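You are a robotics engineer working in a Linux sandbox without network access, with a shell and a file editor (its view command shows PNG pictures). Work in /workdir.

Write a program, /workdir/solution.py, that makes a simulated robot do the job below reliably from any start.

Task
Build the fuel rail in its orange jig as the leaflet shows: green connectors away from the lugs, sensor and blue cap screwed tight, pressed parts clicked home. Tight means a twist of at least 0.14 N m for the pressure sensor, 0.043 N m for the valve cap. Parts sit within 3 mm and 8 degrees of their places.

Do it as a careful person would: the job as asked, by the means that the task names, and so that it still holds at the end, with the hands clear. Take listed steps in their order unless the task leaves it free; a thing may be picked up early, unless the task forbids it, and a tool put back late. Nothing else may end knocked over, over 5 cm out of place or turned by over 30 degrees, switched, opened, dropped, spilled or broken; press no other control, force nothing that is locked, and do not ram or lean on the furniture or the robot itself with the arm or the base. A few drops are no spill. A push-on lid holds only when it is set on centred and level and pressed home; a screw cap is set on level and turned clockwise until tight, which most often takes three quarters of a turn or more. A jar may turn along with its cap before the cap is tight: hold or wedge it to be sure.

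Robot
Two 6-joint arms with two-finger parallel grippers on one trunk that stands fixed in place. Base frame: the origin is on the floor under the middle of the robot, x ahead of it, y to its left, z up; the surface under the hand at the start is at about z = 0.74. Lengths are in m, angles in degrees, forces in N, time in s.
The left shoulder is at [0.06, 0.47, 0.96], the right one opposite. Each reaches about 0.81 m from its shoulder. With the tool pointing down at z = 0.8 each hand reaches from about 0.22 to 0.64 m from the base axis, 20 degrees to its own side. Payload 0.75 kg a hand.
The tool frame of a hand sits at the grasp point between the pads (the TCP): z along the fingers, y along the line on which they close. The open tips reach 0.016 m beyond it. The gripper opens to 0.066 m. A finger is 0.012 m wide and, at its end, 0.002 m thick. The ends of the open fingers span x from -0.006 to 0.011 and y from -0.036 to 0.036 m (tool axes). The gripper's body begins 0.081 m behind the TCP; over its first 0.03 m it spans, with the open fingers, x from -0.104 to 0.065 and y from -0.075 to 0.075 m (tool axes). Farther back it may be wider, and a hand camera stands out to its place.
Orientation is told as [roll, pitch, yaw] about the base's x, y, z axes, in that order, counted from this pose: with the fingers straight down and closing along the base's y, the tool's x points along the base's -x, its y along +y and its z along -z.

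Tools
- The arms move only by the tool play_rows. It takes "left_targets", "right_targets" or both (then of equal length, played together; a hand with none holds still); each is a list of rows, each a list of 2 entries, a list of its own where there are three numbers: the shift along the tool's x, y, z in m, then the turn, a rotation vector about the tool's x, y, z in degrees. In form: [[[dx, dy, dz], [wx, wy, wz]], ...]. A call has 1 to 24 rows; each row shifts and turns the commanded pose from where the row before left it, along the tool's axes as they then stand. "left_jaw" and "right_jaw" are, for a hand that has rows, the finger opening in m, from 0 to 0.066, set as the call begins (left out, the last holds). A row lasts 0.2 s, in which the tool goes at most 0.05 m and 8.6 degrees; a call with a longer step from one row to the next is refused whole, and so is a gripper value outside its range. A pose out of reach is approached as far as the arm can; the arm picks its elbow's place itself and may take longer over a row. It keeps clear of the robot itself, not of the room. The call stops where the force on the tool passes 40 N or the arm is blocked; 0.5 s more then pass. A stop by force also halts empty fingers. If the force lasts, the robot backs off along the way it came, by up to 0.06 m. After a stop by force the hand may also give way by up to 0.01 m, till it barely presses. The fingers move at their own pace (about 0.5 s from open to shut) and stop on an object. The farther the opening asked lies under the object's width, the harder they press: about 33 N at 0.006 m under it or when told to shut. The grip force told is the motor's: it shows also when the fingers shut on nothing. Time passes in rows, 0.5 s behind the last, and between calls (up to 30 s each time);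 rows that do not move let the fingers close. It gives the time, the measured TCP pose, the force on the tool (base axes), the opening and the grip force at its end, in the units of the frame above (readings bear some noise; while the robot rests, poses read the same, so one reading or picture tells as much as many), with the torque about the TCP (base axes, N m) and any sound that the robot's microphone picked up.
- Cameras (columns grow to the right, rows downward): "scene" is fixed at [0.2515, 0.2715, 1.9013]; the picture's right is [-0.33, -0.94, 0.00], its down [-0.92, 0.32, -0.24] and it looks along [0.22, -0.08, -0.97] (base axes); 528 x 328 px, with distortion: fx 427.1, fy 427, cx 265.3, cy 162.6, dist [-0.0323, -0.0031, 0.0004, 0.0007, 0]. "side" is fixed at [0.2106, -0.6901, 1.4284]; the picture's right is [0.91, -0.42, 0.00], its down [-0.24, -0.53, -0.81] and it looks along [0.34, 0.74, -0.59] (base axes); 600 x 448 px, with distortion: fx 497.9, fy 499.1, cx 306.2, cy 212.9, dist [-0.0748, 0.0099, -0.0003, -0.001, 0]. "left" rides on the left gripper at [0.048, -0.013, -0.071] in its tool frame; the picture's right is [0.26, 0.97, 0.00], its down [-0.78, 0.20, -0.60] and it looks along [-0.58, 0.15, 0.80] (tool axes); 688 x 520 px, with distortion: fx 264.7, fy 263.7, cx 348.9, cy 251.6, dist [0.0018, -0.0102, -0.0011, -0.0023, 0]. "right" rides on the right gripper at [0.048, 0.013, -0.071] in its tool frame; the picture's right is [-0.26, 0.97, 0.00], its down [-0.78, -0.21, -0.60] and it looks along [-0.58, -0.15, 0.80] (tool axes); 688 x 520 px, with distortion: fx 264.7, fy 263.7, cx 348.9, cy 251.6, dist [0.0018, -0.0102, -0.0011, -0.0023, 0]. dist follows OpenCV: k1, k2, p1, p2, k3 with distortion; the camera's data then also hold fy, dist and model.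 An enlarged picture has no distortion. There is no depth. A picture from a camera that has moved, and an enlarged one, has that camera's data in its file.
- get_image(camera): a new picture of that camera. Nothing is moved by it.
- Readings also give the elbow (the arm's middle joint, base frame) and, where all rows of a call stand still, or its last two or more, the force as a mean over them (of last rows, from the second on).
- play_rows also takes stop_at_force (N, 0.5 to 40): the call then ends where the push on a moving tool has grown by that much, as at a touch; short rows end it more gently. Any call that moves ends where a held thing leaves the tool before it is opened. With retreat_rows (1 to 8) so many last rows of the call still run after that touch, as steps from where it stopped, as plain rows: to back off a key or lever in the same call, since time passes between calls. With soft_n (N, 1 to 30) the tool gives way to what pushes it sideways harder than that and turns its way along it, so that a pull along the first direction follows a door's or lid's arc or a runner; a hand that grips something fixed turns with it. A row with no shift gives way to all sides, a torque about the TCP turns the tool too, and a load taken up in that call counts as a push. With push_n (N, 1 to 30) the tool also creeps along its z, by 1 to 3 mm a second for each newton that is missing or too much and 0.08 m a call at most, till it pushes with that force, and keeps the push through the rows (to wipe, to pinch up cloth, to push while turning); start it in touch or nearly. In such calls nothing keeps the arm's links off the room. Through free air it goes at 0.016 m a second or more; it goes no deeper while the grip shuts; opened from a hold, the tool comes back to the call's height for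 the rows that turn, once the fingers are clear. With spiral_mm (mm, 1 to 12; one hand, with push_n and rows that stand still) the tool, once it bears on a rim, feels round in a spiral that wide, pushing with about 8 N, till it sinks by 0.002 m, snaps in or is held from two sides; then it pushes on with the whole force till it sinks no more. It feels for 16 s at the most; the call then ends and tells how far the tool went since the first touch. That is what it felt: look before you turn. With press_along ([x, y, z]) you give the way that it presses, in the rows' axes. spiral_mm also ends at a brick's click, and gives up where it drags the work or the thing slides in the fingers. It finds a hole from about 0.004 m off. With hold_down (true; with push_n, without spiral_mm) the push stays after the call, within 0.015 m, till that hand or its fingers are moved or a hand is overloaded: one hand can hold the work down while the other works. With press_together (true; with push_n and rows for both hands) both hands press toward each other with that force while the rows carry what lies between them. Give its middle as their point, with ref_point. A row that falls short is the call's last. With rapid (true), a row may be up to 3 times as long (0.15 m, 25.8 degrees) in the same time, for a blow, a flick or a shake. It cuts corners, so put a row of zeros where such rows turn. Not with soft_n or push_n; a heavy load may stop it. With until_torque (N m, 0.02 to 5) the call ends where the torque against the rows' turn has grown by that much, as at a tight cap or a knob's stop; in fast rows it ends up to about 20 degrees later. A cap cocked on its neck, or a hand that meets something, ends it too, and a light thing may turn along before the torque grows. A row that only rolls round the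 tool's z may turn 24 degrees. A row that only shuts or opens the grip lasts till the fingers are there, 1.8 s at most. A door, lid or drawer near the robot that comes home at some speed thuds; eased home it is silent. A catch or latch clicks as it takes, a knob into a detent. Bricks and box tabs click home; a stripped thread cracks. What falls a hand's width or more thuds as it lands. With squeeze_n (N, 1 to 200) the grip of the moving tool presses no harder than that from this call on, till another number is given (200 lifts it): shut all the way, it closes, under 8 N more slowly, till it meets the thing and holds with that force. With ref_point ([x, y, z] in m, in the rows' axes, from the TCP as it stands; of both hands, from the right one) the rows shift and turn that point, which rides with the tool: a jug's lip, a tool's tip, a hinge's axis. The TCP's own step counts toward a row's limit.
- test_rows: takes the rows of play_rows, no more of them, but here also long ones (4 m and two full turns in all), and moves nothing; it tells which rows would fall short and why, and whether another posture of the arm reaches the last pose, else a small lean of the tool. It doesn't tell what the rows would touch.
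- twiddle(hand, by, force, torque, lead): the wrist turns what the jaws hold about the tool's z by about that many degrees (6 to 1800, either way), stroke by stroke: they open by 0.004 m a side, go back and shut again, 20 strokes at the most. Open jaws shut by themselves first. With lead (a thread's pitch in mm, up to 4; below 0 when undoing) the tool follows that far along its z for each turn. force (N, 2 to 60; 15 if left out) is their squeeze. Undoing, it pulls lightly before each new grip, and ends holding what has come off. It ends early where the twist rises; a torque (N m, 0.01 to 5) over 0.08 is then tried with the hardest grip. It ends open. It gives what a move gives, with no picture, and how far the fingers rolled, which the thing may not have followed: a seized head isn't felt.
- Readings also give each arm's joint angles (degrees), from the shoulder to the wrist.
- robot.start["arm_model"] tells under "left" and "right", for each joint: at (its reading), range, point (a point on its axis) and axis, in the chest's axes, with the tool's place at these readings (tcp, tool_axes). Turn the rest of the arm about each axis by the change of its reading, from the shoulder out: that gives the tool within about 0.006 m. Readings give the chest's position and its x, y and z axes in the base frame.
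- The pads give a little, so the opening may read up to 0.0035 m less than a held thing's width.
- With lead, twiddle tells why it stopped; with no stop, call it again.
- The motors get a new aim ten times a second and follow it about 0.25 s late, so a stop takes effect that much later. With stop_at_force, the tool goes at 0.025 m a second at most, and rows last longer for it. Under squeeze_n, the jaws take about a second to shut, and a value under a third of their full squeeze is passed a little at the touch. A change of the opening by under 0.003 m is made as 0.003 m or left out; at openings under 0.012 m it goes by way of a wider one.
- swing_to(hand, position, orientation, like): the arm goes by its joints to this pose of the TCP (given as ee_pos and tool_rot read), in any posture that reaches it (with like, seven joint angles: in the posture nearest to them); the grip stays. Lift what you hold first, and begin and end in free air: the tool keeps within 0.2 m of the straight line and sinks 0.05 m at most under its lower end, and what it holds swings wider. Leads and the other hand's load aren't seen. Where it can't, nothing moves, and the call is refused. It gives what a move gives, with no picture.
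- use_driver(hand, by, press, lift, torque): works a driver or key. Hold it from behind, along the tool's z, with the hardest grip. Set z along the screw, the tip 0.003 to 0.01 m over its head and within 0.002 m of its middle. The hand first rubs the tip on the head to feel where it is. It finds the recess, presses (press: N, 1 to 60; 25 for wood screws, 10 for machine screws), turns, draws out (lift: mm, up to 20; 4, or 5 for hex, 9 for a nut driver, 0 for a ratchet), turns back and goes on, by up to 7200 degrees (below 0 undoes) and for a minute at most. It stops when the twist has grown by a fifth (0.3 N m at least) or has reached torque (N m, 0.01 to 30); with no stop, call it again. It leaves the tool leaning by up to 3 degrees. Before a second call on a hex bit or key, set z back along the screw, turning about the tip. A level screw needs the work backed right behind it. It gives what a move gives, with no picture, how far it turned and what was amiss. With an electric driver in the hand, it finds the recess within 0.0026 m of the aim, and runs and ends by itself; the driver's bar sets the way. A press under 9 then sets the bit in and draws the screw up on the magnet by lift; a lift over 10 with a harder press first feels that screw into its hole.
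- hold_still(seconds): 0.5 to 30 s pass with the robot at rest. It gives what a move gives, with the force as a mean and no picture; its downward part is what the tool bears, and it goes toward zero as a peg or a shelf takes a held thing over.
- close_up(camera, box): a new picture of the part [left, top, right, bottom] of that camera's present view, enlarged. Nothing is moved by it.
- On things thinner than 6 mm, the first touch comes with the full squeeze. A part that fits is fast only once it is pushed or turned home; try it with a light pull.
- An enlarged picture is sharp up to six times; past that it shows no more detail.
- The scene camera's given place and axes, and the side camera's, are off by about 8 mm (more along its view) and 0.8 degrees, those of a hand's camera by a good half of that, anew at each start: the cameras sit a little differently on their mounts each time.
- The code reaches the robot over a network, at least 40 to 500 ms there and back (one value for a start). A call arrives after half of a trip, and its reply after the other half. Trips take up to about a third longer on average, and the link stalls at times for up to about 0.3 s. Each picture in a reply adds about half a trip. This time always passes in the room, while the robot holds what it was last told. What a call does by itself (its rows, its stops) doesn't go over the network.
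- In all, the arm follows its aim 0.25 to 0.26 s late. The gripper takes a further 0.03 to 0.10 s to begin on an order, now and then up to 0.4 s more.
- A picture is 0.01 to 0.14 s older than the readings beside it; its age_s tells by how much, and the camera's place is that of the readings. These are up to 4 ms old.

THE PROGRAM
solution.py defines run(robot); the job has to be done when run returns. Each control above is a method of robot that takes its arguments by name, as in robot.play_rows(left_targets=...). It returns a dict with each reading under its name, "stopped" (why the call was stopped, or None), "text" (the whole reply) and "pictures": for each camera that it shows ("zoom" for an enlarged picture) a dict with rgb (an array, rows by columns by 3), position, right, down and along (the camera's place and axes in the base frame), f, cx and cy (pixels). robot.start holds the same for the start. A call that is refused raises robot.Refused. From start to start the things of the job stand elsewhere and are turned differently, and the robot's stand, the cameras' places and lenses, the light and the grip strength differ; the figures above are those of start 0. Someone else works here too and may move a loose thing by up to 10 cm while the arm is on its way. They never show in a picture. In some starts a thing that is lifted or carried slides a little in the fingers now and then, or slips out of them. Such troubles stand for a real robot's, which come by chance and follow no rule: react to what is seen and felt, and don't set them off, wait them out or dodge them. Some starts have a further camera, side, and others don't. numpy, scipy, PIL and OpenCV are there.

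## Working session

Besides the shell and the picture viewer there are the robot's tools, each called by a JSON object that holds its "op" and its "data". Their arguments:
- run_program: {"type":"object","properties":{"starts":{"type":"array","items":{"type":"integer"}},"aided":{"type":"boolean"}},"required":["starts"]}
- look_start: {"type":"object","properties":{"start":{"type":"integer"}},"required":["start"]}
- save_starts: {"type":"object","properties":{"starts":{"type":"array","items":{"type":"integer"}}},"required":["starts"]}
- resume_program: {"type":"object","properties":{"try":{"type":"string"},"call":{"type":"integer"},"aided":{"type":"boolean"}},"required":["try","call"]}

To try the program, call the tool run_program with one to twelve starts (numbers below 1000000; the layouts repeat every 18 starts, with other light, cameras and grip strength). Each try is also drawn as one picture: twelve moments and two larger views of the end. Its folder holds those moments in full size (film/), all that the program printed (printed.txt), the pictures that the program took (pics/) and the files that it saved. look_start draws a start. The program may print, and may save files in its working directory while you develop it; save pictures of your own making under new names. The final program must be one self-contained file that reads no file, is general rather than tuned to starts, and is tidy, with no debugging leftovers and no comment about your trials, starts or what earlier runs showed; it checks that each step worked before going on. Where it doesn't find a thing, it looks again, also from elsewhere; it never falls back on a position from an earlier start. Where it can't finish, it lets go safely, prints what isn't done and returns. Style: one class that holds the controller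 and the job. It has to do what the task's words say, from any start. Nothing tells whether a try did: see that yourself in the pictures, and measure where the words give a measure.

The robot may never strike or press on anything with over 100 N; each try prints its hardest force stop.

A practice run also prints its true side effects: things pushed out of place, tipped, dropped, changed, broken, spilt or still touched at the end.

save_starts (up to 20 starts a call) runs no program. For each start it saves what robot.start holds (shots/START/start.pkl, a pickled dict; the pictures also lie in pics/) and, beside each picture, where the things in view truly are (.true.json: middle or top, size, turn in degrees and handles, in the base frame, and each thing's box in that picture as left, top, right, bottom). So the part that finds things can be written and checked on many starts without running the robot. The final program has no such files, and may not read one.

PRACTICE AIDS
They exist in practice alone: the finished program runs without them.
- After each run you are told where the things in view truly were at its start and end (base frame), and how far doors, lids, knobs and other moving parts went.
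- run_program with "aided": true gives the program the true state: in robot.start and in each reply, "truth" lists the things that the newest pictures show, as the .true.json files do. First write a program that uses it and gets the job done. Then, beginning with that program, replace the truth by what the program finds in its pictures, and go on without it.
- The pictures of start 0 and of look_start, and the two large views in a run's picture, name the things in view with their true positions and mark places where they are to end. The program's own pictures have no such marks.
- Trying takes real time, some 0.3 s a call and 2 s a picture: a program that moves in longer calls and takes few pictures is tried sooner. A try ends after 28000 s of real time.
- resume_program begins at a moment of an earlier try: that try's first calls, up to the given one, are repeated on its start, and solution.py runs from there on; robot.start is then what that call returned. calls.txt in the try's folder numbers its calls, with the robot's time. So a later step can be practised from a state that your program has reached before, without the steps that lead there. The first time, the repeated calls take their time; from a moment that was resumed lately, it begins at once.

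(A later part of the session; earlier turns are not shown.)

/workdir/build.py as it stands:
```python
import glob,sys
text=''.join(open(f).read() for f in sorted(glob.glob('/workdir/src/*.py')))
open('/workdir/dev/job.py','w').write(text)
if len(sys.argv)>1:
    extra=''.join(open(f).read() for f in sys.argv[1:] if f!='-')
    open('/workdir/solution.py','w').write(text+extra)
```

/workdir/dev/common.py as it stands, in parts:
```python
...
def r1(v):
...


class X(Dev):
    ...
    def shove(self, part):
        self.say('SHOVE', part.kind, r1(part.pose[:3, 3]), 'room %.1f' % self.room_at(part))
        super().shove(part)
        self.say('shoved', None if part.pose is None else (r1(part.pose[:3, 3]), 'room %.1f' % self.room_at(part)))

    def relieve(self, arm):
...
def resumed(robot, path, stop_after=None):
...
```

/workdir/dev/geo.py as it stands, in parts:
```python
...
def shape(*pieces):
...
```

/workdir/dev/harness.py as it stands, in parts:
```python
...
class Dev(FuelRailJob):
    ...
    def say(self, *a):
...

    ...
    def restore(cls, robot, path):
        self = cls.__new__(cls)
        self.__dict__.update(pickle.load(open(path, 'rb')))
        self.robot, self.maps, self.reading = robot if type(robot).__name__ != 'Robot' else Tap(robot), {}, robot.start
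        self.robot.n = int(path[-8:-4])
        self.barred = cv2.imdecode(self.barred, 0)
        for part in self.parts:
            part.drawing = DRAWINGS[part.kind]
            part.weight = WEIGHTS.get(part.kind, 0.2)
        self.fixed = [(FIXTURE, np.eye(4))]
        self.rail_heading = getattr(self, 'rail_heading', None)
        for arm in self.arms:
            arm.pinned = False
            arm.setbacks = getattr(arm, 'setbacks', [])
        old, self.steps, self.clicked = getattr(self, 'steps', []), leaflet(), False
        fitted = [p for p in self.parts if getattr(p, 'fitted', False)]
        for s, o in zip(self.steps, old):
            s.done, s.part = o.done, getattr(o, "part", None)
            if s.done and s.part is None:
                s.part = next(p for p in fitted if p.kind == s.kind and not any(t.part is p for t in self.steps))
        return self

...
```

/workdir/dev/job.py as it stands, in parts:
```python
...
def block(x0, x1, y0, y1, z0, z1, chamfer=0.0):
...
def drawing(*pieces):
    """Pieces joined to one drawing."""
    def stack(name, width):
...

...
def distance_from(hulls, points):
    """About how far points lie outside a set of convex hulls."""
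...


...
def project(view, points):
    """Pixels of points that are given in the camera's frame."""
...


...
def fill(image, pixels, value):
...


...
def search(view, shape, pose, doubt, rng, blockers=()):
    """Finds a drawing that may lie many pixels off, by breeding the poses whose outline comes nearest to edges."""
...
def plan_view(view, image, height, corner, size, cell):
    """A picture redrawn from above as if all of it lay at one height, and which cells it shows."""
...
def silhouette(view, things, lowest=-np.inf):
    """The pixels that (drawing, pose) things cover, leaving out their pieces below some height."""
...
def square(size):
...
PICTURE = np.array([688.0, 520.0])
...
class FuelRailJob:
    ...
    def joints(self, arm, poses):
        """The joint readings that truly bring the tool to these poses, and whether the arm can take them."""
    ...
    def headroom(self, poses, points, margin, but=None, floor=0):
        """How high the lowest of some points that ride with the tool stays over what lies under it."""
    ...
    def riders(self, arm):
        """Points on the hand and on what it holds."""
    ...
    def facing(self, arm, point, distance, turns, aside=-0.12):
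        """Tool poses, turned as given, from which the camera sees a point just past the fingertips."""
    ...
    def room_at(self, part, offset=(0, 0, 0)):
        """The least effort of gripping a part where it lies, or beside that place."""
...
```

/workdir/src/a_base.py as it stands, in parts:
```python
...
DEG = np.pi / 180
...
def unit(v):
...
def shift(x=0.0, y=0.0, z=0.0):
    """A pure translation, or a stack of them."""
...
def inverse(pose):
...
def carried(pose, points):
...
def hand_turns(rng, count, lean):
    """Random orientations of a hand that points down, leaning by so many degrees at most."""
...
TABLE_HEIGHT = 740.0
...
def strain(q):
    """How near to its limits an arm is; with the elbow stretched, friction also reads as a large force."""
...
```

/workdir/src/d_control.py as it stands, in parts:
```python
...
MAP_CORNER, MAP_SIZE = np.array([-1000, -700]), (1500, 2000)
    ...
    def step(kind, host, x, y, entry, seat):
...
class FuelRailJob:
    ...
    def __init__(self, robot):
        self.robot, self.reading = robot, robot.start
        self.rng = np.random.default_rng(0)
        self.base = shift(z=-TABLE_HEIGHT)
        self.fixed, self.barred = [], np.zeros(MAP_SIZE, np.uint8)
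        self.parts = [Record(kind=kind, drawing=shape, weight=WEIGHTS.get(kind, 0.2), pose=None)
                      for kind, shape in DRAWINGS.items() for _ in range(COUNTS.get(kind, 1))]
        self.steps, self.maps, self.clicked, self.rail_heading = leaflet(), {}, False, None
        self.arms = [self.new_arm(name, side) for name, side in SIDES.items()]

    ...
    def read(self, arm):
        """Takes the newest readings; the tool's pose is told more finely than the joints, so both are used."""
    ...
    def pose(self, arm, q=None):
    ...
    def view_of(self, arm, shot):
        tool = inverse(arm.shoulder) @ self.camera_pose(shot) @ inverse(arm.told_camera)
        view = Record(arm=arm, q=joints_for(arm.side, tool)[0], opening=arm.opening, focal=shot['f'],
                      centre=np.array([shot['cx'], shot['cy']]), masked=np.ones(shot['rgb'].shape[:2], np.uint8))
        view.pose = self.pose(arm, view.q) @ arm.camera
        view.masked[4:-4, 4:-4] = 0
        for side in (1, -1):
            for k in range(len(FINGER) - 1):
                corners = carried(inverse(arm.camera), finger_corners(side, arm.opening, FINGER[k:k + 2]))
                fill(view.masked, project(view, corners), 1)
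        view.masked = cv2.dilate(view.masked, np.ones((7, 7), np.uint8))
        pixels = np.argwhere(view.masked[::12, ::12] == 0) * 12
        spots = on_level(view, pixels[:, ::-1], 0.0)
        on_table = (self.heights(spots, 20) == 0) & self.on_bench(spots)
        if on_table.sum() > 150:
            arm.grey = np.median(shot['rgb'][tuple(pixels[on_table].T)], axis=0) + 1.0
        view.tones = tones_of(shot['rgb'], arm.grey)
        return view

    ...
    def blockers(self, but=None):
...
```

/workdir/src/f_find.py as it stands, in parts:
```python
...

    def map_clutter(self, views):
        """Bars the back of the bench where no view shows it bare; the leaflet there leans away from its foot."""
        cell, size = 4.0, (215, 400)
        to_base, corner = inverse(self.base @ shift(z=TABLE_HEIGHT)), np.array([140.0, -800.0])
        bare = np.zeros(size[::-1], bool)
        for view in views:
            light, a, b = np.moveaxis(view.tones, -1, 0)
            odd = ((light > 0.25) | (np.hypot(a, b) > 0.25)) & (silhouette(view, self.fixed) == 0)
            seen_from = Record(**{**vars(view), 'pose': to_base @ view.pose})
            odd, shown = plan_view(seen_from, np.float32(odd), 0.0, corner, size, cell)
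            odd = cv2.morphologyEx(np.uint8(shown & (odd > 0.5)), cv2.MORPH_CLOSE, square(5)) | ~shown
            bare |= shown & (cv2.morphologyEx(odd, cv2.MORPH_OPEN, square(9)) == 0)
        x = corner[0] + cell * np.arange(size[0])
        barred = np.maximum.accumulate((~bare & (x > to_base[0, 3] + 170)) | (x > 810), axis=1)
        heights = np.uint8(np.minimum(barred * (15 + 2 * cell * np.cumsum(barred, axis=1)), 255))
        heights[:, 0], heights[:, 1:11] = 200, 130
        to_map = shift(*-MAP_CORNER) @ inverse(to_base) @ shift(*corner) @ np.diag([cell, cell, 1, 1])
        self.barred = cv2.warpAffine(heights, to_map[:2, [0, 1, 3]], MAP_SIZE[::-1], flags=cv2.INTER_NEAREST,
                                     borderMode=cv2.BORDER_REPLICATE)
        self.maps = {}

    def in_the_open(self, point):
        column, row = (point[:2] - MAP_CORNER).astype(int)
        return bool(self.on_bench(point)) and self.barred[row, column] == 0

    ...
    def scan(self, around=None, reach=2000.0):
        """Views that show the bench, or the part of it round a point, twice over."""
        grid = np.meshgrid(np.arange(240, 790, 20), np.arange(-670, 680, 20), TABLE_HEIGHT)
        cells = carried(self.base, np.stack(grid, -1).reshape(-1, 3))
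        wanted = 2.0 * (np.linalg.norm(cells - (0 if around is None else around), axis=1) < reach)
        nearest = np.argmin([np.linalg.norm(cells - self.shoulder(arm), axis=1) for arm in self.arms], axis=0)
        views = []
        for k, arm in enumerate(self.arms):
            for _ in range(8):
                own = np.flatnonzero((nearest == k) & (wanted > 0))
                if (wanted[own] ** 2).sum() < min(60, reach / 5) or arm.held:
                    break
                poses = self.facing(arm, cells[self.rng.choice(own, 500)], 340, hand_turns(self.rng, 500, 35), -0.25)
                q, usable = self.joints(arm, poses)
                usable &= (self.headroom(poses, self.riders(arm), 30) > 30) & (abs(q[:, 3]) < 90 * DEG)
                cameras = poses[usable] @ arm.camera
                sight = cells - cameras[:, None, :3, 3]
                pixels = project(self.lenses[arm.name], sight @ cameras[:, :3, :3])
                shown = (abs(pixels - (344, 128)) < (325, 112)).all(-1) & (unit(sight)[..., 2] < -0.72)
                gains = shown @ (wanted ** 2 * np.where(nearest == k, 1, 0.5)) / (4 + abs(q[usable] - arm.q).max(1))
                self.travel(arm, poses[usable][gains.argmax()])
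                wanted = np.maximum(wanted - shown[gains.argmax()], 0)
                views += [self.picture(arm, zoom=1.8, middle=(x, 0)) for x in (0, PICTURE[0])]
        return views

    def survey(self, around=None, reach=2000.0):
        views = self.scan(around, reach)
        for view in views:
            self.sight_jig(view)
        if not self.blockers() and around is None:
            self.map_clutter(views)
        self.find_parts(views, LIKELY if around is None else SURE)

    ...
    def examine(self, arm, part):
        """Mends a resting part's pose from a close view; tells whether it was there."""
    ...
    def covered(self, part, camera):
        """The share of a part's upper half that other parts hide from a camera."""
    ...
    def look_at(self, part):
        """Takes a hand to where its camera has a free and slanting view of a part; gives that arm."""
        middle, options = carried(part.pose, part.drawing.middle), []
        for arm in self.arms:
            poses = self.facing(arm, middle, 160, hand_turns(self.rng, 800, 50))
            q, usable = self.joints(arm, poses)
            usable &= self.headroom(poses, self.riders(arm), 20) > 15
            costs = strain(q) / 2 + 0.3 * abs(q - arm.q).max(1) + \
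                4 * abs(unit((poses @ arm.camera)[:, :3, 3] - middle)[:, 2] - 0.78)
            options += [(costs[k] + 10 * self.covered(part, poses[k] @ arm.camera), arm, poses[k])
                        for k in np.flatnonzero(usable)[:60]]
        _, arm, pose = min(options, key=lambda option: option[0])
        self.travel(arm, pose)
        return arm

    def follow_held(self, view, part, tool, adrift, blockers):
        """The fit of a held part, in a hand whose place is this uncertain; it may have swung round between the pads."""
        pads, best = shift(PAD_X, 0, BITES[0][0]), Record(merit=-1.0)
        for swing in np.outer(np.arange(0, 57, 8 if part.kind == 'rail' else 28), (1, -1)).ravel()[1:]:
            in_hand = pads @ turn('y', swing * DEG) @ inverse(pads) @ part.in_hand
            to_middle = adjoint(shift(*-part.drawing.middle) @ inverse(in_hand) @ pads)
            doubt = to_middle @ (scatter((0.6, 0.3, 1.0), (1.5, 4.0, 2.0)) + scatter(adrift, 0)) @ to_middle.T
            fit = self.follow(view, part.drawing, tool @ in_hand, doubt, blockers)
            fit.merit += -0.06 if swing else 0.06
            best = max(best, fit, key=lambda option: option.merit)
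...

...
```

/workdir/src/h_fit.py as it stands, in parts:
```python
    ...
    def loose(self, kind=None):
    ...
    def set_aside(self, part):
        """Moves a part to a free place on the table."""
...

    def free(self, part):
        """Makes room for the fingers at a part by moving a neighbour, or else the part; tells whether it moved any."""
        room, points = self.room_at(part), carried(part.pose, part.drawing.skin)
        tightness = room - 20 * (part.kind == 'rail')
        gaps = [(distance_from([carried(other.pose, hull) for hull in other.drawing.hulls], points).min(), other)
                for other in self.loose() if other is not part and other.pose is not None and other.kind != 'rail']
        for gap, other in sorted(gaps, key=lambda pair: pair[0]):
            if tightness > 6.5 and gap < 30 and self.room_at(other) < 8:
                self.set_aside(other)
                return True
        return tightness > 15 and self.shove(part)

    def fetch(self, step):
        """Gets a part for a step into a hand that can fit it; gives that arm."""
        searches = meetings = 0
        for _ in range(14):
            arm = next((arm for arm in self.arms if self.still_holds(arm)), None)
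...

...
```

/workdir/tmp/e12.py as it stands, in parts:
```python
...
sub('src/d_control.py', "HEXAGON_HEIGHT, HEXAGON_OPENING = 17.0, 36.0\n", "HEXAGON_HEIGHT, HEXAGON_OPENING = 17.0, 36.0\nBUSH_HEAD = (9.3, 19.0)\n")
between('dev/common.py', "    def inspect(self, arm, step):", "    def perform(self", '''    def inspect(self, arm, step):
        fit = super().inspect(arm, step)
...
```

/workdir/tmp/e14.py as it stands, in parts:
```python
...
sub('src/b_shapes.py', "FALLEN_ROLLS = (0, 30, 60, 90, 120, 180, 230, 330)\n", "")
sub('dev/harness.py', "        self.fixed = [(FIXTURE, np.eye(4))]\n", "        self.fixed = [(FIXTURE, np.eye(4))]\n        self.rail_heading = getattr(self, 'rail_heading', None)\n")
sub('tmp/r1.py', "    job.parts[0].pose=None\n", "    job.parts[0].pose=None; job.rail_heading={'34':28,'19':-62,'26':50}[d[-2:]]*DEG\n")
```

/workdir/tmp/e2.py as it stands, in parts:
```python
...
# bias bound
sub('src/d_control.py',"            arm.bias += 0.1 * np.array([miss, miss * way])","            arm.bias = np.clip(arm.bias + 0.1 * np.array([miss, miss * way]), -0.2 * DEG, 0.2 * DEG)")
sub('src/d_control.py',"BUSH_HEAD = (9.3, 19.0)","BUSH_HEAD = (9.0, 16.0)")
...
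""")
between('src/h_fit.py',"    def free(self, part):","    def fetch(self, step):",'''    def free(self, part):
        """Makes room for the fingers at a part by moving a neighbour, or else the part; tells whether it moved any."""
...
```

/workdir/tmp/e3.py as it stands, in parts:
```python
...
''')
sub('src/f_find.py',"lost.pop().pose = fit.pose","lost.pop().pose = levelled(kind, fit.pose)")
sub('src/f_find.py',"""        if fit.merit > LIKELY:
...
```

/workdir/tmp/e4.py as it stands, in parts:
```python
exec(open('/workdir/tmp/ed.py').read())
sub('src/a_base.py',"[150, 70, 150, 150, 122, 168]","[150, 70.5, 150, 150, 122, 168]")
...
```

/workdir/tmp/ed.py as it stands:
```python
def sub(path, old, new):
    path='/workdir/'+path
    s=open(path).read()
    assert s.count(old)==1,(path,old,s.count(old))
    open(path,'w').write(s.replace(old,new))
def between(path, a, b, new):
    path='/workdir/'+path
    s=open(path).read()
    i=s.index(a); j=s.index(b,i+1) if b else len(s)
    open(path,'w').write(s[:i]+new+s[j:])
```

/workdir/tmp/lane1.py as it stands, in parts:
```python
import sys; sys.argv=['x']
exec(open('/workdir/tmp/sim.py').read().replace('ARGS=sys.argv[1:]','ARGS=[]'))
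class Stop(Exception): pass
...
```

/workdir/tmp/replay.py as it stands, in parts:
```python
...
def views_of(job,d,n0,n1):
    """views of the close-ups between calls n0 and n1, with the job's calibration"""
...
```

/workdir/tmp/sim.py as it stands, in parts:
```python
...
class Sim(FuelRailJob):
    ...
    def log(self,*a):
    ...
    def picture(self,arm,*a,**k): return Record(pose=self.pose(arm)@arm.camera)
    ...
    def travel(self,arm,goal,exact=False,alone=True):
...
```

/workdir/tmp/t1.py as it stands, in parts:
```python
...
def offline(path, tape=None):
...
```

```bash
cd /workdir && cat > tmp/e1.py <<'EOF'
exec(open('/workdir/tmp/ed.py').read())
between('src/f_find.py','    def map_clutter','    def in_the_open','''    def map_clutter(self, views):
        """Bars the back of the bench where no view has shown it bare; the leaflet there leans away from its foot."""
        cell, size = 4.0, self.bare.shape[::-1]
        to_base, corner = inverse(self.base @ shift(z=TABLE_HEIGHT)), np.array([140.0, -800.0])
        for view in (view for view in views if view.balanced):
            light, a, b = np.moveaxis(view.tones, -1, 0)
            odd = ((light > 0.25) | (np.hypot(a, b) > 0.25)) & (silhouette(view, self.fixed + self.blockers()) == 0)
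            seen_from = Record(**{**vars(view), 'pose': to_base @ view.pose})
            odd, shown = plan_view(seen_from, np.float32(odd), 0.0, corner, size, cell)
            odd = cv2.morphologyEx(np.uint8(shown & (odd > 0.5)), cv2.MORPH_CLOSE, square(5)) | ~shown
            self.bare |= shown & (cv2.morphologyEx(odd, cv2.MORPH_OPEN, square(9)) == 0)
        x = corner[0] + cell * np.arange(size[0])
        barred = np.maximum.accumulate((~self.bare & (x > to_base[0, 3] + 170)) | (x > 810), axis=1)
        heights = np.uint8(np.minimum(barred * (15 + 2 * cell * np.cumsum(barred, axis=1)), 255))
        heights[:, 0], heights[:, 1:11] = 200, 130
        to_map = shift(*-MAP_CORNER) @ inverse(to_base) @ shift(*corner) @ np.diag([cell, cell, 1, 1])
        self.barred = cv2.warpAffine(heights, to_map[:2, [0, 1, 3]], MAP_SIZE[::-1], flags=cv2.INTER_NEAREST,
                                     borderMode=cv2.BORDER_REPLICATE)
        self.maps = {}

''')
sub('src/f_find.py','''        if not self.blockers() and around is None:
            self.map_clutter(views)
''','''        self.map_clutter(views)
''')
sub('src/d_control.py','''        self.fixed, self.barred = [], np.zeros(MAP_SIZE, np.uint8)
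''','''        self.fixed, self.barred, self.bare = [], np.zeros(MAP_SIZE, np.uint8), np.zeros((400, 215), bool)
''')
sub('src/d_control.py','''        if on_table.sum() > 150:
''','''        view.balanced = on_table.sum() > 150
        if view.balanced:
''')
sub('dev/common.py','''        super().shove(part)
        self.say('shoved', None if part.pose is None else (r1(part.pose[:3, 3]), 'room %.1f' % self.room_at(part)))
''','''        r = super().shove(part)
        self.say('shoved', r, None if part.pose is None else (r1(part.pose[:3, 3]), 'room %.1f' % self.room_at(part)))
        return r

    def stand_up(self, step):
        self.say('STAND UP', r1(step.part.pose[:3, 2] * 57), r1(step.part.pose[:3, 3] - step.seat[:3, 3]))
        super().stand_up(step)

    def press(self, step):
        self.say('PRESS', step.kind, r1(step.part.pose[:3, 2] * 57), r1(step.part.pose[:3, 3] - step.seat[:3, 3]))
        super().press(step)

    def refit(self, step):
        self.say('REFIT', step.kind)
        super().refit(step)
''')
sub('dev/harness.py','''        self.rail_heading = getattr(self, 'rail_heading', None)
''','''        self.rail_heading = getattr(self, 'rail_heading', None)
        if not hasattr(self, 'bare'):
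            grid = np.stack(np.meshgrid(140.0 + 4 * np.arange(215), -800.0 + 4 * np.arange(400), TABLE_HEIGHT), -1)[:, :, 0]
            cells = np.clip((carried(self.base, grid.reshape(-1, 3))[:, :2] - MAP_CORNER).round().astype(int), 0, np.array(MAP_SIZE[::-1]) - 1)
            self.bare = (self.barred[cells[:, 1], cells[:, 0]] == 0).reshape(400, 215)
''')
EOF
python3 tmp/e1.py; python3 build.py; grep -n "shove" tmp/sim.py; cat > tmp/a3.py <<'EOF'
exec(open('/workdir/tmp/replay.py').read())
import glob,re
ims=[]
for d in sorted(glob.glob('/workdir/runs/055_*')):
    st=sorted(glob.glob(d+'/state*.pkl'))[0]; n1=int(st[-8:-4])
    n0=int(re.search(r'#(\d+) t=\d+ cpu=\d+ survey None',open(d+'/log.txt').read()).group(1))
    job=offline(st); old=job.barred.copy()
    poses=[p.pose for p in job.parts]
    for p in job.parts: p.pose=None
    job.barred[:]=0; job.bare[:]=False
    behind = carried(job.base, block(inverse(job.base)[0, 3] + 170, 1300, -900, 900, 0, 1))
    fill(job.barred, behind[:, :2] - MAP_CORNER, 255); job.maps={}
    views=views_of(job,d,n0,n1)
    job.map_clutter(views)
    print(d[-7:],len(views),sum(v.balanced for v in views),(old>0).sum(),(job.barred>0).sum())
    im=np.dstack([old,job.barred,job.barred]).copy(); im[im>0]=im[im>0]//2+120
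    for p in poses:
        if p is not None: cv2.circle(im,tuple((p[:2,3]-MAP_CORNER).astype(int)),8,(0,255,0),-1)
    ims.append(cv2.resize(im[700:1150,250:1750],None,fx=0.4,fy=0.4,interpolation=cv2.INTER_AREA))
    del views
cv2.imwrite('/workdir/tmp/o.png',np.vstack([np.hstack(ims[i:i+3]) for i in (0,3,6)]))
EOF
python3 tmp/a3.py
```

```text
54:    def shove(self,part):
55:        self.log('SHOVE',part.kind,r1(part.pose[:3,3]),'room %.1f'%self.room_at(part)); self.warn.append('shove '+part.kind); super().shove(part)
start20 32 30 1840921 1843207
start23 32 32 1836834 1837042
start45 32 31 1795431 1809775
start52 32 31 1828897 1828769
start54 30 30 1802265 1801978
start63 32 31 1828391 1831126
start65 32 29 1836232 1850706
start70 32 32 1833646 1834158
start83 32 30 1844964 1845302
```

View /workdir/tmp/o.png

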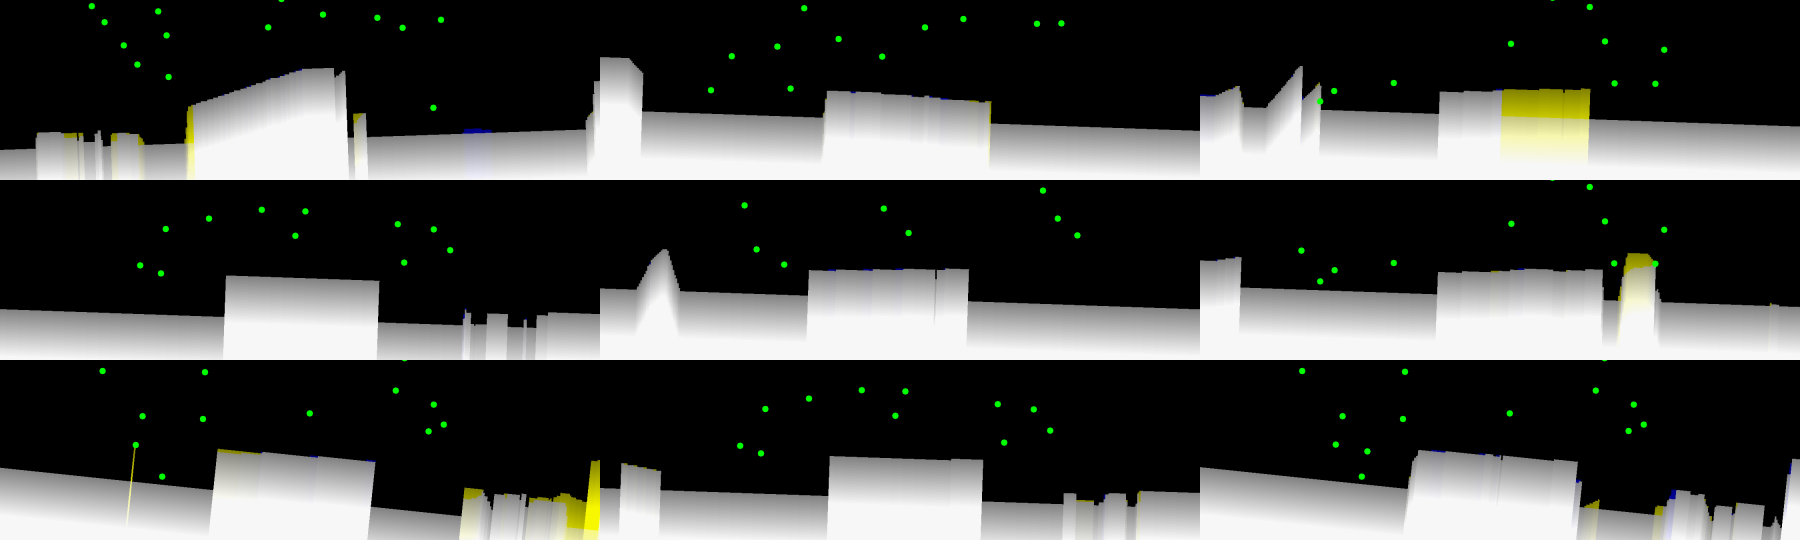

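```bash
cd /workdir && cat > tmp/e1.py <<'EOF'
exec(open('/workdir/tmp/ed.py').read())
sub('src/f_find.py','''        barred = np.maximum.accumulate((~self.bare & (x > to_base[0, 3] + 170)) | (x > 810), axis=1)
''','''        clutter = cv2.morphologyEx(np.uint8(~self.bare), cv2.MORPH_OPEN, square(7)) > 0
        barred = np.maximum.accumulate((clutter & (x > to_base[0, 3] + 170)) | (x > 810), axis=1)
''')
between('src/f_find.py','''            for _ in range(8):
                own = np''','''    def survey(''','''            for _ in range(0 if arm.held else 9):
                own = np.flatnonzero((nearest == k) & (wanted > 0))
                if (wanted[own] ** 2).sum() < min(60, reach / 5):
                    break
                turns = hand_turns(self.rng, 1500, 35)
                poses = self.facing(arm, cells[self.rng.choice(own, len(turns))], 340, turns, -0.25)
                q, usable = self.joints(arm, poses)
                usable &= abs(q[:, 3]) < 90 * DEG
                usable[usable] = self.headroom(poses[usable], self.riders(arm), 30) > 30
                cameras = poses[usable] @ arm.camera
                sight = cells - cameras[:, None, :3, 3]
                pixels = project(self.lenses[arm.name], sight @ cameras[:, :3, :3])
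                shown = (abs(pixels - (344, 128)) < (325, 112)).all(-1) & (unit(sight)[..., 2] < -0.72)
                gains = shown @ (wanted ** 4 * np.where(nearest == k, 1, 0.5)) / (4 + abs(q[usable] - arm.q).max(1))
                if not gains.any():
                    break
                self.travel(arm, poses[usable][gains.argmax()])
                wanted = np.maximum(wanted - shown[gains.argmax()], 0)
                views += [self.picture(arm, zoom=1.8, middle=(x, 0)) for x in (0, PICTURE[0])]
        return views

''')
between('src/f_find.py','''        middle, options = carried(part.pose, part.drawing.middle), []
        for arm in self.arms:''','''    def follow_held(''','''        middle, options = carried(part.pose, part.drawing.middle), []
        for distance, arm in product((160, 260, 400), self.arms):
            if options and arm is self.arms[0]:
                break
            poses = self.facing(arm, middle, distance, hand_turns(self.rng, 800, 50))
            q, usable = self.joints(arm, poses)
            usable &= self.headroom(poses, self.riders(arm), 20) > 15
            costs = strain(q) / 2 + 0.3 * abs(q - arm.q).max(1) + \\
                4 * abs(unit((poses @ arm.camera)[:, :3, 3] - middle)[:, 2] - 0.78)
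            options += [(costs[k] + 10 * self.covered(part, poses[k] @ arm.camera), arm, poses[k])
                        for k in np.flatnonzero(usable)[:60]]
        _, arm, pose = min(options, key=lambda option: option[0])
        self.travel(arm, pose)
        return arm

''')
between('src/h_fit.py','''    def free(self, part):''','''    def fetch(''','''    def free(self, part):
        """Makes room for the fingers at a part by moving a neighbour, or else the part; tells whether it moved any."""
        allowance, points = 20 * (part.kind == 'rail'), carried(part.pose, part.drawing.skin)
        if self.room_at(part) > 15 + allowance:
            self.map_clutter(self.scan(points.mean(0) * (1, 1, 0), 100))
            self.examine(self.look_at(part), part)
        tightness = self.room_at(part) - allowance
        gaps = [(distance_from([carried(other.pose, hull) for hull in other.drawing.hulls], points).min(), other)
                for other in self.loose() if other is not part and other.pose is not None and other.kind != 'rail']
        for gap, other in sorted(gaps, key=lambda pair: pair[0]):
            if tightness > 6.5 and gap < 30 and self.room_at(other) < 8:
                self.set_aside(other)
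                return True
        return tightness > 15 and self.shove(part)

''')
s=open('/workdir/tmp/sim.py').read()
print(s)
EOF
python3 tmp/e1.py; python3 build.py
```

```text
"""Ideal-physics planner check: python3 tmp/sim.py [-v] seeds...  (seeds < 18: real layouts)"""
import sys; ARGS=sys.argv[1:]; sys.argv=['x']
exec(open('/workdir/tmp/bench.py').read())
VERBOSE='-v' in ARGS
REAL={}
def real(S):
    d,n0,n=survey_state(S); return d+'/state%04d.pkl'%n[-1]
class Sim(FuelRailJob):
    restore=classmethod(Dev.restore.__func__)
    def log(self,*a):
        self.events.append(' '.join(map(str,a)))
        if VERBOSE: print('   ',*a,flush=True)
    def anchor(self,arm): pass
    def call(self,*a,**k): pass
    def send(self,arm,aims,**k): return True
    def aims(self,arm,path,push=0.0):
        arm.q=path[-1]; return path,0
    def drive(self,arm,path,exact=False):
        path=self.spared(arm,path)
        poses=np.array([self.pose(arm,q) for q in path])
        bad=[q for q in path if ((q<JOINT_LIMITS[0]-4*DEG)|(q>JOINT_LIMITS[1]+4*DEG)).any()]
        if bad: self.warn.append('limit %s %s'%(sys._getframe(1).f_code.co_name,(bad[0]/DEG).round()))
        jump=abs(np.diff([arm.q]+list(path),axis=0)).max()/DEG
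        if arm.held and arm.held.kind=='rail' and jump>12: self.warn.append('jump %.0f %s'%(jump,sys._getframe(1).f_code.co_name))
        room=self.headroom(poses,HAND_SKIN,1).min()
        if room<0: self.warn.append('hand hits %s %.0f %s'%(sys._getframe(1).f_code.co_name,room,self.events[-1:]))
        if sys._getframe(1).f_code.co_name=='travel':
            rooms=self.headroom(poses,self.riders(arm),1); room=rooms.min(); k=rooms.argmin()
            if room<0 and not (arm.held and arm.held.kind=='bush' and k>=len(poses)-2):
                pts=carried(poses[k],self.riders(arm)); j=(pts[:,2]-self.heights(pts,1)).argmin()
                self.warn.append('travel hits %.0f %s row %d/%d at %s rider %s'%(room,self.events[-1:],k,len(poses),r1(pts[j]),r1(self.riders(arm)[j])))
        arm.q=path[-1]; self.moves+=1
        return True
    def move(self,arm,goal,step=20.0,exact=False):
        ok=super().move(arm,goal,step,exact)
        e=np.linalg.norm((self.pose(arm)-goal)[:3,3])
        if exact and e>2: self.warn.append('short %s %.0f'%(sys._getframe(1).f_code.co_name,e))
        return ok
    def grip(self,arm,opening,**k):
        arm.jaw=opening; arm.opening=opening if opening else self.width
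    def picture(self,arm,*a,**k): return Record(pose=self.pose(arm)@arm.camera)
    def follow(self,view,shape,pose,doubt,blockers): return Record(pose=np.reshape(pose,(-1,4,4))[0],merit=0.8)
    def survey(self,*a): self.log('survey')
    def close_on(self,arm,part,grasp,pose):
        g=grasps_of(part.kind); self.width=g.widths[grasp]
        self.log('close',part.kind,arm.name,r1(pose[:3,3]),'w',g.widths[grasp],'end',g.ends[grasp],'lean',round(g.leans[grasp]/DEG))
        self.grips+=1
        return super().close_on(arm,part,grasp,pose)
    def push(self,arm,goal,point,depth,most):
        self.move(arm,goal,5,True); self.clicked=most>9; self.log('push',arm.name,(arm.q/DEG).round(),'load %.2f'%shoulder_load(arm.q,4.0)); self.lanes+=['seat %s %s %.2f'%(arm.name[0],(arm.q/DEG).round().astype(int).tolist(),shoulder_load(arm.q,4.0))]*(len(self.lanes)<9 and arm.held is not None and arm.held.kind=='rail'); return 0.0
    def bear(self,*a): pass
    def covered(self,*a): return 0.0
    def look_for(self,part): self.log('look_for',part.kind,r1(part.pose[:3,3]),(self.arms[1].q/DEG).round())
    def shove(self,part):
        self.log('SHOVE',part.kind,r1(part.pose[:3,3]),'room %.1f'%self.room_at(part)); self.warn.append('shove '+part.kind); super().shove(part)
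    def tucked(self,arm,shoulder):
        path=super().tucked(arm,shoulder)
        if path is None: self.warn.append('no tuck')
        else:
            rolls=[slant(self.pose(arm,q)@arm.held.in_hand)/DEG for q in path]
            self.lanes.append('%s %s(%.2f)->%s load %.2f roll %.0f max %.0f n%d'%(arm.name[0],(arm.q/DEG).round().astype(int).tolist(),shoulder_load(arm.q,4.0),(path[-1]/DEG).round().astype(int).tolist(),shoulder_load(path[-1],4.0),rolls[-1],max(rolls),len(path))); self.log('tuck',self.lanes[-1])
        return path
    def plan_cant(self,step):
        s=super().plan_cant(step)
        if s is not None: self.log('cant',r1(s[:3,2]),r1(slant(s)/DEG))
        return s
    def travel(self,arm,goal,exact=False,alone=True):
        ok=super().travel(arm,goal,exact,alone)
        e=np.linalg.norm((self.pose(arm)-goal)[:3,3])
        if e>4 and sys._getframe(1).f_code.co_name!='hand_over': self.warn.append('travel short %s %.0f'%(sys._getframe(1).f_code.co_name,e))
        return ok
    def screw(self,arm,step,seat,height):
        a,b=self.spin_range(arm,seat); self.log('range',round((a-b)/DEG))
        if a-b<85*DEG: self.warn.append('small range %d'%((a-b)/DEG))
        return True
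    def inspect(self,arm,step):
        return Record(pose=step.seat,merit=0.8)
    def put_down(self,arm,fitting):
        part=arm.held; r=super().put_down(arm,fitting); self.log('put',r,None if part.pose is None else r1(part.pose[:3,3])); return r
    def set_aside(self,part):
        self.log('ASIDE',part.kind,r1(part.pose[:3,3])); self.asides+=1; return super().set_aside(part)
    def perform(self,step):
        self.log('STEP',step.kind,step.seat[:2,3]); g=self.grips; ok=super().perform(step)
        if step.kind=='rail': self.rail_grips=sum(e.startswith('close rail') for e in self.events)
        return ok
def layout(seed):
    r=R(); r.start=pickle.load(open(os.path.dirname(real(0))+'/tape.pkl','rb'))[2]
    job=Sim.restore(r,real(seed%18))
    if not REAL:
        REAL.update(pickle.load(open('/workdir/tmp/real.pkl','rb')) if os.path.exists('/workdir/tmp/real.pkl') else {})
    if not REAL:
        for S in range(18):
            for p in offline(real(S)).parts:
                if p.pose is not None: REAL.setdefault(p.kind,[]).append(p.pose)
        pickle.dump(REAL,open('/workdir/tmp/real.pkl','wb'))
    rng=np.random.default_rng(seed)
    if seed==10: [p for p in job.parts if p.pose is None][0].pose=shift(-24,91,8.9)@turn('z',1.5)@turn('y',np.pi/2)
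    if seed>=18:
        for p in job.parts: p.pose=None
        for p in job.parts:
            for _ in range(1000):
                pose=REAL[p.kind][rng.integers(len(REAL[p.kind]))].copy()
                mid=carried(pose,p.drawing.middle); s=15 if p.kind=='rail' else 40
                yaw=rng.normal(0,0.08)+np.pi*(rng.random()<0.2) if p.kind=='rail' else rng.uniform(0,7)
                pose=shift(*(mid[:2]+rng.normal(0,s,2)))@turn('z',yaw)@shift(*-mid[:2])@pose
                pts=carried(pose,p.drawing.skin); low=pts[:,2].min()
                g=job.ground(carried(pose,p.drawing.middle)); pose=shift(z=g-low)@pose; pts=carried(pose,p.drawing.skin)
                if (job.heights(pts,3)<=g).all() and job.on_bench(pts,25).all() and min(np.linalg.norm(job.shoulder(a)[:2]-pose[:2,3]) for a in job.arms)<740:
                    p.pose=pose; break
    job.events,job.warn,job.moves,job.grips,job.asides,job.rail_grips=[],[],0,0,0,0
    job.get_ready=lambda: True; job.lanes=[]
    if '-r' in ARGS: job.perform=lambda step,f=job.perform: f(step) and False
    for a in job.arms: a.held=None
    return job
if ARGS and ARGS[-1].isdigit():
  import io,contextlib
  for seed in [int(a) for a in ARGS if a.isdigit()]:
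    job=layout(seed); t=time.process_time(); out=io.StringIO()
    with contextlib.redirect_stdout(sys.stdout if VERBOSE else out):
        try: job.run()
        except Exception: print(traceback.format_exc()[-700:])
    left=[s for s in job.steps if not s.done]
    print(seed,'OK' if not left else 'FAIL at %s %s'%(left[0].kind,left[0].seat[:2,3]),'%.0fs'%(time.process_time()-t),'grips',job.grips,'rail',job.rail_grips,'asides',job.asides,job.warn[:4],job.lanes,out.getvalue() if 'Error' in out.getvalue() else '',flush=True)
```

```bash
cd /workdir && cat > tmp/e1.py <<'EOF'
exec(open('/workdir/tmp/ed.py').read())
between('src/f_find.py','''        for distance, arm in product((160, 260, 400)''','''        _, arm, pose = min(options''','''        for distance in (160, 260, 400):
            for arm in () if options else self.arms:
                poses = self.facing(arm, middle, distance, hand_turns(self.rng, 800, 50))
                q, usable = self.joints(arm, poses)
                usable &= self.headroom(poses, self.riders(arm), 20) > 15
                costs = strain(q) / 2 + 0.3 * abs(q - arm.q).max(1) + \\
                    4 * abs(unit((poses @ arm.camera)[:, :3, 3] - middle)[:, 2] - 0.78)
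                options += [(costs[k] + 10 * self.covered(part, poses[k] @ arm.camera), arm, poses[k])
                            for k in np.flatnonzero(usable)[:60]]
''')
sub('tmp/sim.py',"self.warn.append('shove '+part.kind); super().shove(part)","self.warn.append('shove '+part.kind); return super().shove(part)\n    def scan(self,*a): return []")
EOF
python3 tmp/e1.py; python3 build.py; for d in runs/055_start45 runs/055_start63 runs/052_start27 runs/052_start36 runs/055_start54; do echo $d; grep -E "checkpoint" $d/log.txt | awk '{printf "%s %s %s| ", $1,$5,$6}'; echo; done; tail -5 runs/055_start45/calls.txt; ls dev/exp*.py | tail -3; cat dev/exp46.py
```

```text
runs/055_start45
#111 survey | #162 survey | #241 rail DONE| #263 inlet cap| #298 damper DONE| #378 valve cap| #468 sensor DONE| #509 bush DONE| #748 bush FAILED| 
runs/055_start63
#105 survey | #194 rail DONE| #221 inlet cap| #260 damper DONE| #409 valve cap| #502 sensor DONE| #546 bush DONE| #732 bush FAILED| 
runs/052_start27
#108 survey | #172 rail DONE| #195 inlet cap| #246 damper DONE| #325 valve cap| #423 sensor DONE| #463 bush DONE| #529 bush FAILED| 
runs/052_start36
#109 survey | #151 rail DONE| #179 inlet cap| #202 damper DONE| #290 valve cap| #393 sensor DONE| #429 bush DONE| #483 bush DONE| #522 injector DONE| #570 injector DONE| #624 injector DONE| #681 injector DONE| #706 ring DONE| #729 ring DONE| #766 ring DONE| #808 ring DONE| #832 nozzle cap| #853 nozzle cap| #877 nozzle cap| #899 nozzle cap| 
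runs/055_start54
#102 survey | #144 rail DONE| #171 inlet cap| #195 damper DONE| #273 valve cap| #363 sensor DONE| #405 bush DONE| #465 bush DONE| #500 injector DONE| #549 injector DONE| #604 injector DONE| #655 injector DONE| #681 ring DONE| #703 ring DONE| #830 ring DONE| #982 ring FAILED| 
745 1420.3 s close_up
746 1422.7 s play_rows
747 1422.8 s close_up
748 1422.9 s close_up
749 1436.1 s play_rows
dev/exp7.py
dev/exp8.py
dev/exp9.py


class Y(X):
    def snap(self, arm, step_seat, tag):
        view = self.picture(arm, carried(step_seat, block(-22, 22, -22, 22, 0, 35)), 4)
        overlay(view, [], 'b_%s.png' % tag)
        self.say('snap', tag, r1(carried(self.pose(arm), (PAD_X, 0, TIP))))

    def stand_up(self, arm, hole):
        self.snap(arm, shift(*hole), '0')
        self.grip(arm, grasps_of('bush').openings[arm.held.grasp])
        self.snap(arm, shift(*hole), '1')
        super().stand_up(arm, hole)
        self.snap(arm, shift(*hole), '2')


def trial(robot):
    d = os.path.basename(os.getcwd()).split('_')[1]
    n = {'start27': 463, 'start36': 429}[d]
    job = Y.restore(robot, '/workdir/runs/052_%s/state%04d.pkl' % (d, n))
    job.rng = np.random.default_rng(int(time.time()) if SEED else 0) if SEED else job.rng
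    for arm in job.arms:
        job.read(arm)
    job.perform(next(s for s in job.steps if not s.done))

SEED = 0
```

```bash
cd /workdir && cat dev/exp47.py | head -40; ls runs | tail -8
```

```text
class Y(X):
    variant = 'A'
    k = 0

    def snap(self, arm, seat, tag):
        view = self.picture(arm, carried(seat, block(-22, 22, -22, 22, 0, 35)), 4)
        step = self.steps[6]
        poses = np.array([step.seat, self.target(step), *self.snags(step)])
        to_middle = adjoint(shift(z=-6))
        fit = FuelRailJob.follow(self, view, DRAWINGS['bush'], poses, to_middle @ scatter((0.8, 0.8, 1.5), (6, 6, 15)) @ to_middle.T, self.fixed[:1] + self.blockers())
        overlay(view, [(DRAWINGS['bush'], fit.pose)], 'b%02d_%s.jpg' % (self.k, tag))
        self.say('snap', self.k, self.variant, tag, '%.2f' % fit.merit, r1((fit.pose - step.seat)[:3, 3]), fit.pose[:3, 2], 'lean %.0f' % (slant(fit.pose) / DEG))

    def stand_up(self, arm, hole):
        self.say('  tool axes y', self.pose(arm)[:3, 1], 'z', self.pose(arm)[:3, 2], 'opening', grasps_of('bush').openings[arm.held.grasp])
        self.snap(arm, shift(*hole), 'held')
        self.grip(arm, grasps_of('bush').openings[arm.held.grasp])
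        self.snap(arm, shift(*hole), 'open')
        start = self.pose(arm)
        if self.variant in 'AC':
            super().stand_up(arm, hole)
            self.say('  nudged by', r1((self.pose(arm) - start)[:3, 3]))
            self.snap(arm, shift(*hole), 'nudged')
        if self.variant == 'C':
            self.move(arm, start, 3)

    def check(self, arm, step, home):
        if step is not self.steps[6]:
            return super().check(arm, step, home)
        self.snap(arm, step.seat, 'END')


def trial(robot):
    job = Y(robot)
    job.get_ready()
    job.survey()
    job.perform(job.steps[0])
    step, ghost = job.steps[6], job.steps[2:3]
055_start54
055_start63
055_start65
055_start70
055_start83
056_start23
056_start45
056_start54
```

```bash
cd /workdir && cat > dev/exp48.py <<'EOF'


def trial(robot):
    d = os.path.basename(os.getcwd()).split('_')[1]
    run, n, stop = {'start45': ('055', 509, 'bush'), 'start63': ('055', 546, 'bush'), 'start54': ('055', 703, 'nozzle cap'),
                    'start27': ('052', 463, 'bush'), 'start36': ('052', 429, 'bush')}[d]
    resumed(robot, '/workdir/runs/%s_%s/state%04d.pkl' % (run, d, n), stop).run()
EOF
python3 build.py dev/harness.py dev/common.py dev/exp48.py
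```

```text
(no output)
```

{"op": "resume_program", "data": {"try": "055_start45", "call": 509}}

```text
start 45: the program ran to its end; ended at 1253 s after 140 calls; force stops 0; side effects: none; picture: runs/057_start45/film.png
truly, at the start (base frame, m): fuel rail middle [0.628, 0.07, 0.769], turned -100.0 degrees; cushion ring middle [0.374, 0.533, 0.745], turned -67.0 degrees; nozzle cap middle [0.329, 0.337, 0.749], turned -116.0 degrees; cushion ring middle [0.758, 0.55, 0.745], turned -1.0 degrees; nozzle cap middle [0.305, 0.3, 0.749], turned 164.0 degrees; cushion ring middle [0.681, 0.596, 0.745], turned -180.0 degrees; nozzle cap middle [0.326, 0.412, 0.749], turned 170.0 degrees; cushion ring middle [0.34, 0.16, 0.745], turned 161.0 degrees; nozzle cap middle [0.414, 0.34, 0.749], turned 99.0 degrees; fuel injector middle [0.683, 0.338, 0.748], turned -60.0 degrees; fuel injector middle [0.488, 0.155, 0.756], turned 73.0 degrees; fuel injector middle [0.713, 0.477, 0.748], turned -40.0 degrees; fuel injector middle [0.296, 0.46, 0.748], turned 165.0 degrees; pressure sensor middle [0.522, -0.029, 0.76], turned 95.0 degrees; pulse damper middle [0.603, -0.147, 0.756], turned -161.0 degrees; mounting bush middle [0.708, -0.196, 0.749], turned 57.0 degrees
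truly, at the end (base frame, m): fuel rail middle [0.518, 0.101, 0.795], turned -90.0 degrees; cushion ring middle [0.374, 0.533, 0.745], turned -67.0 degrees; nozzle cap middle [0.329, 0.337, 0.749], turned -116.0 degrees; cushion ring middle [0.758, 0.55, 0.745], turned -1.0 degrees; nozzle cap middle [0.305, 0.3, 0.749], turned 164.0 degrees; cushion ring middle [0.681, 0.596, 0.745], turned -180.0 degrees; nozzle cap middle [0.326, 0.412, 0.749], turned 170.0 degrees; cushion ring middle [0.34, 0.16, 0.745], turned 161.0 degrees; nozzle cap middle [0.414, 0.34, 0.749], turned 99.0 degrees; fuel injector middle [0.683, 0.338, 0.748], turned -60.0 degrees; fuel injector middle [0.398, 0.117, 0.748], turned 69.0 degrees; fuel injector middle [0.713, 0.477, 0.748], turned -40.0 degrees; fuel injector middle [0.296, 0.46, 0.748], turned 165.0 degrees; pressure sensor middle [0.505, 0.101, 0.808], turned -180.0 degrees; pulse damper middle [0.505, 0.008, 0.801], turned -17.0 degrees; mounting bush middle [0.747, -0.181, 0.749], turned 81.0 degrees
Not done: bush, injector, injector, injector, injector, ring, ring, ring, ring, nozzle cap, nozzle cap, nozzle cap, nozzle cap.
```

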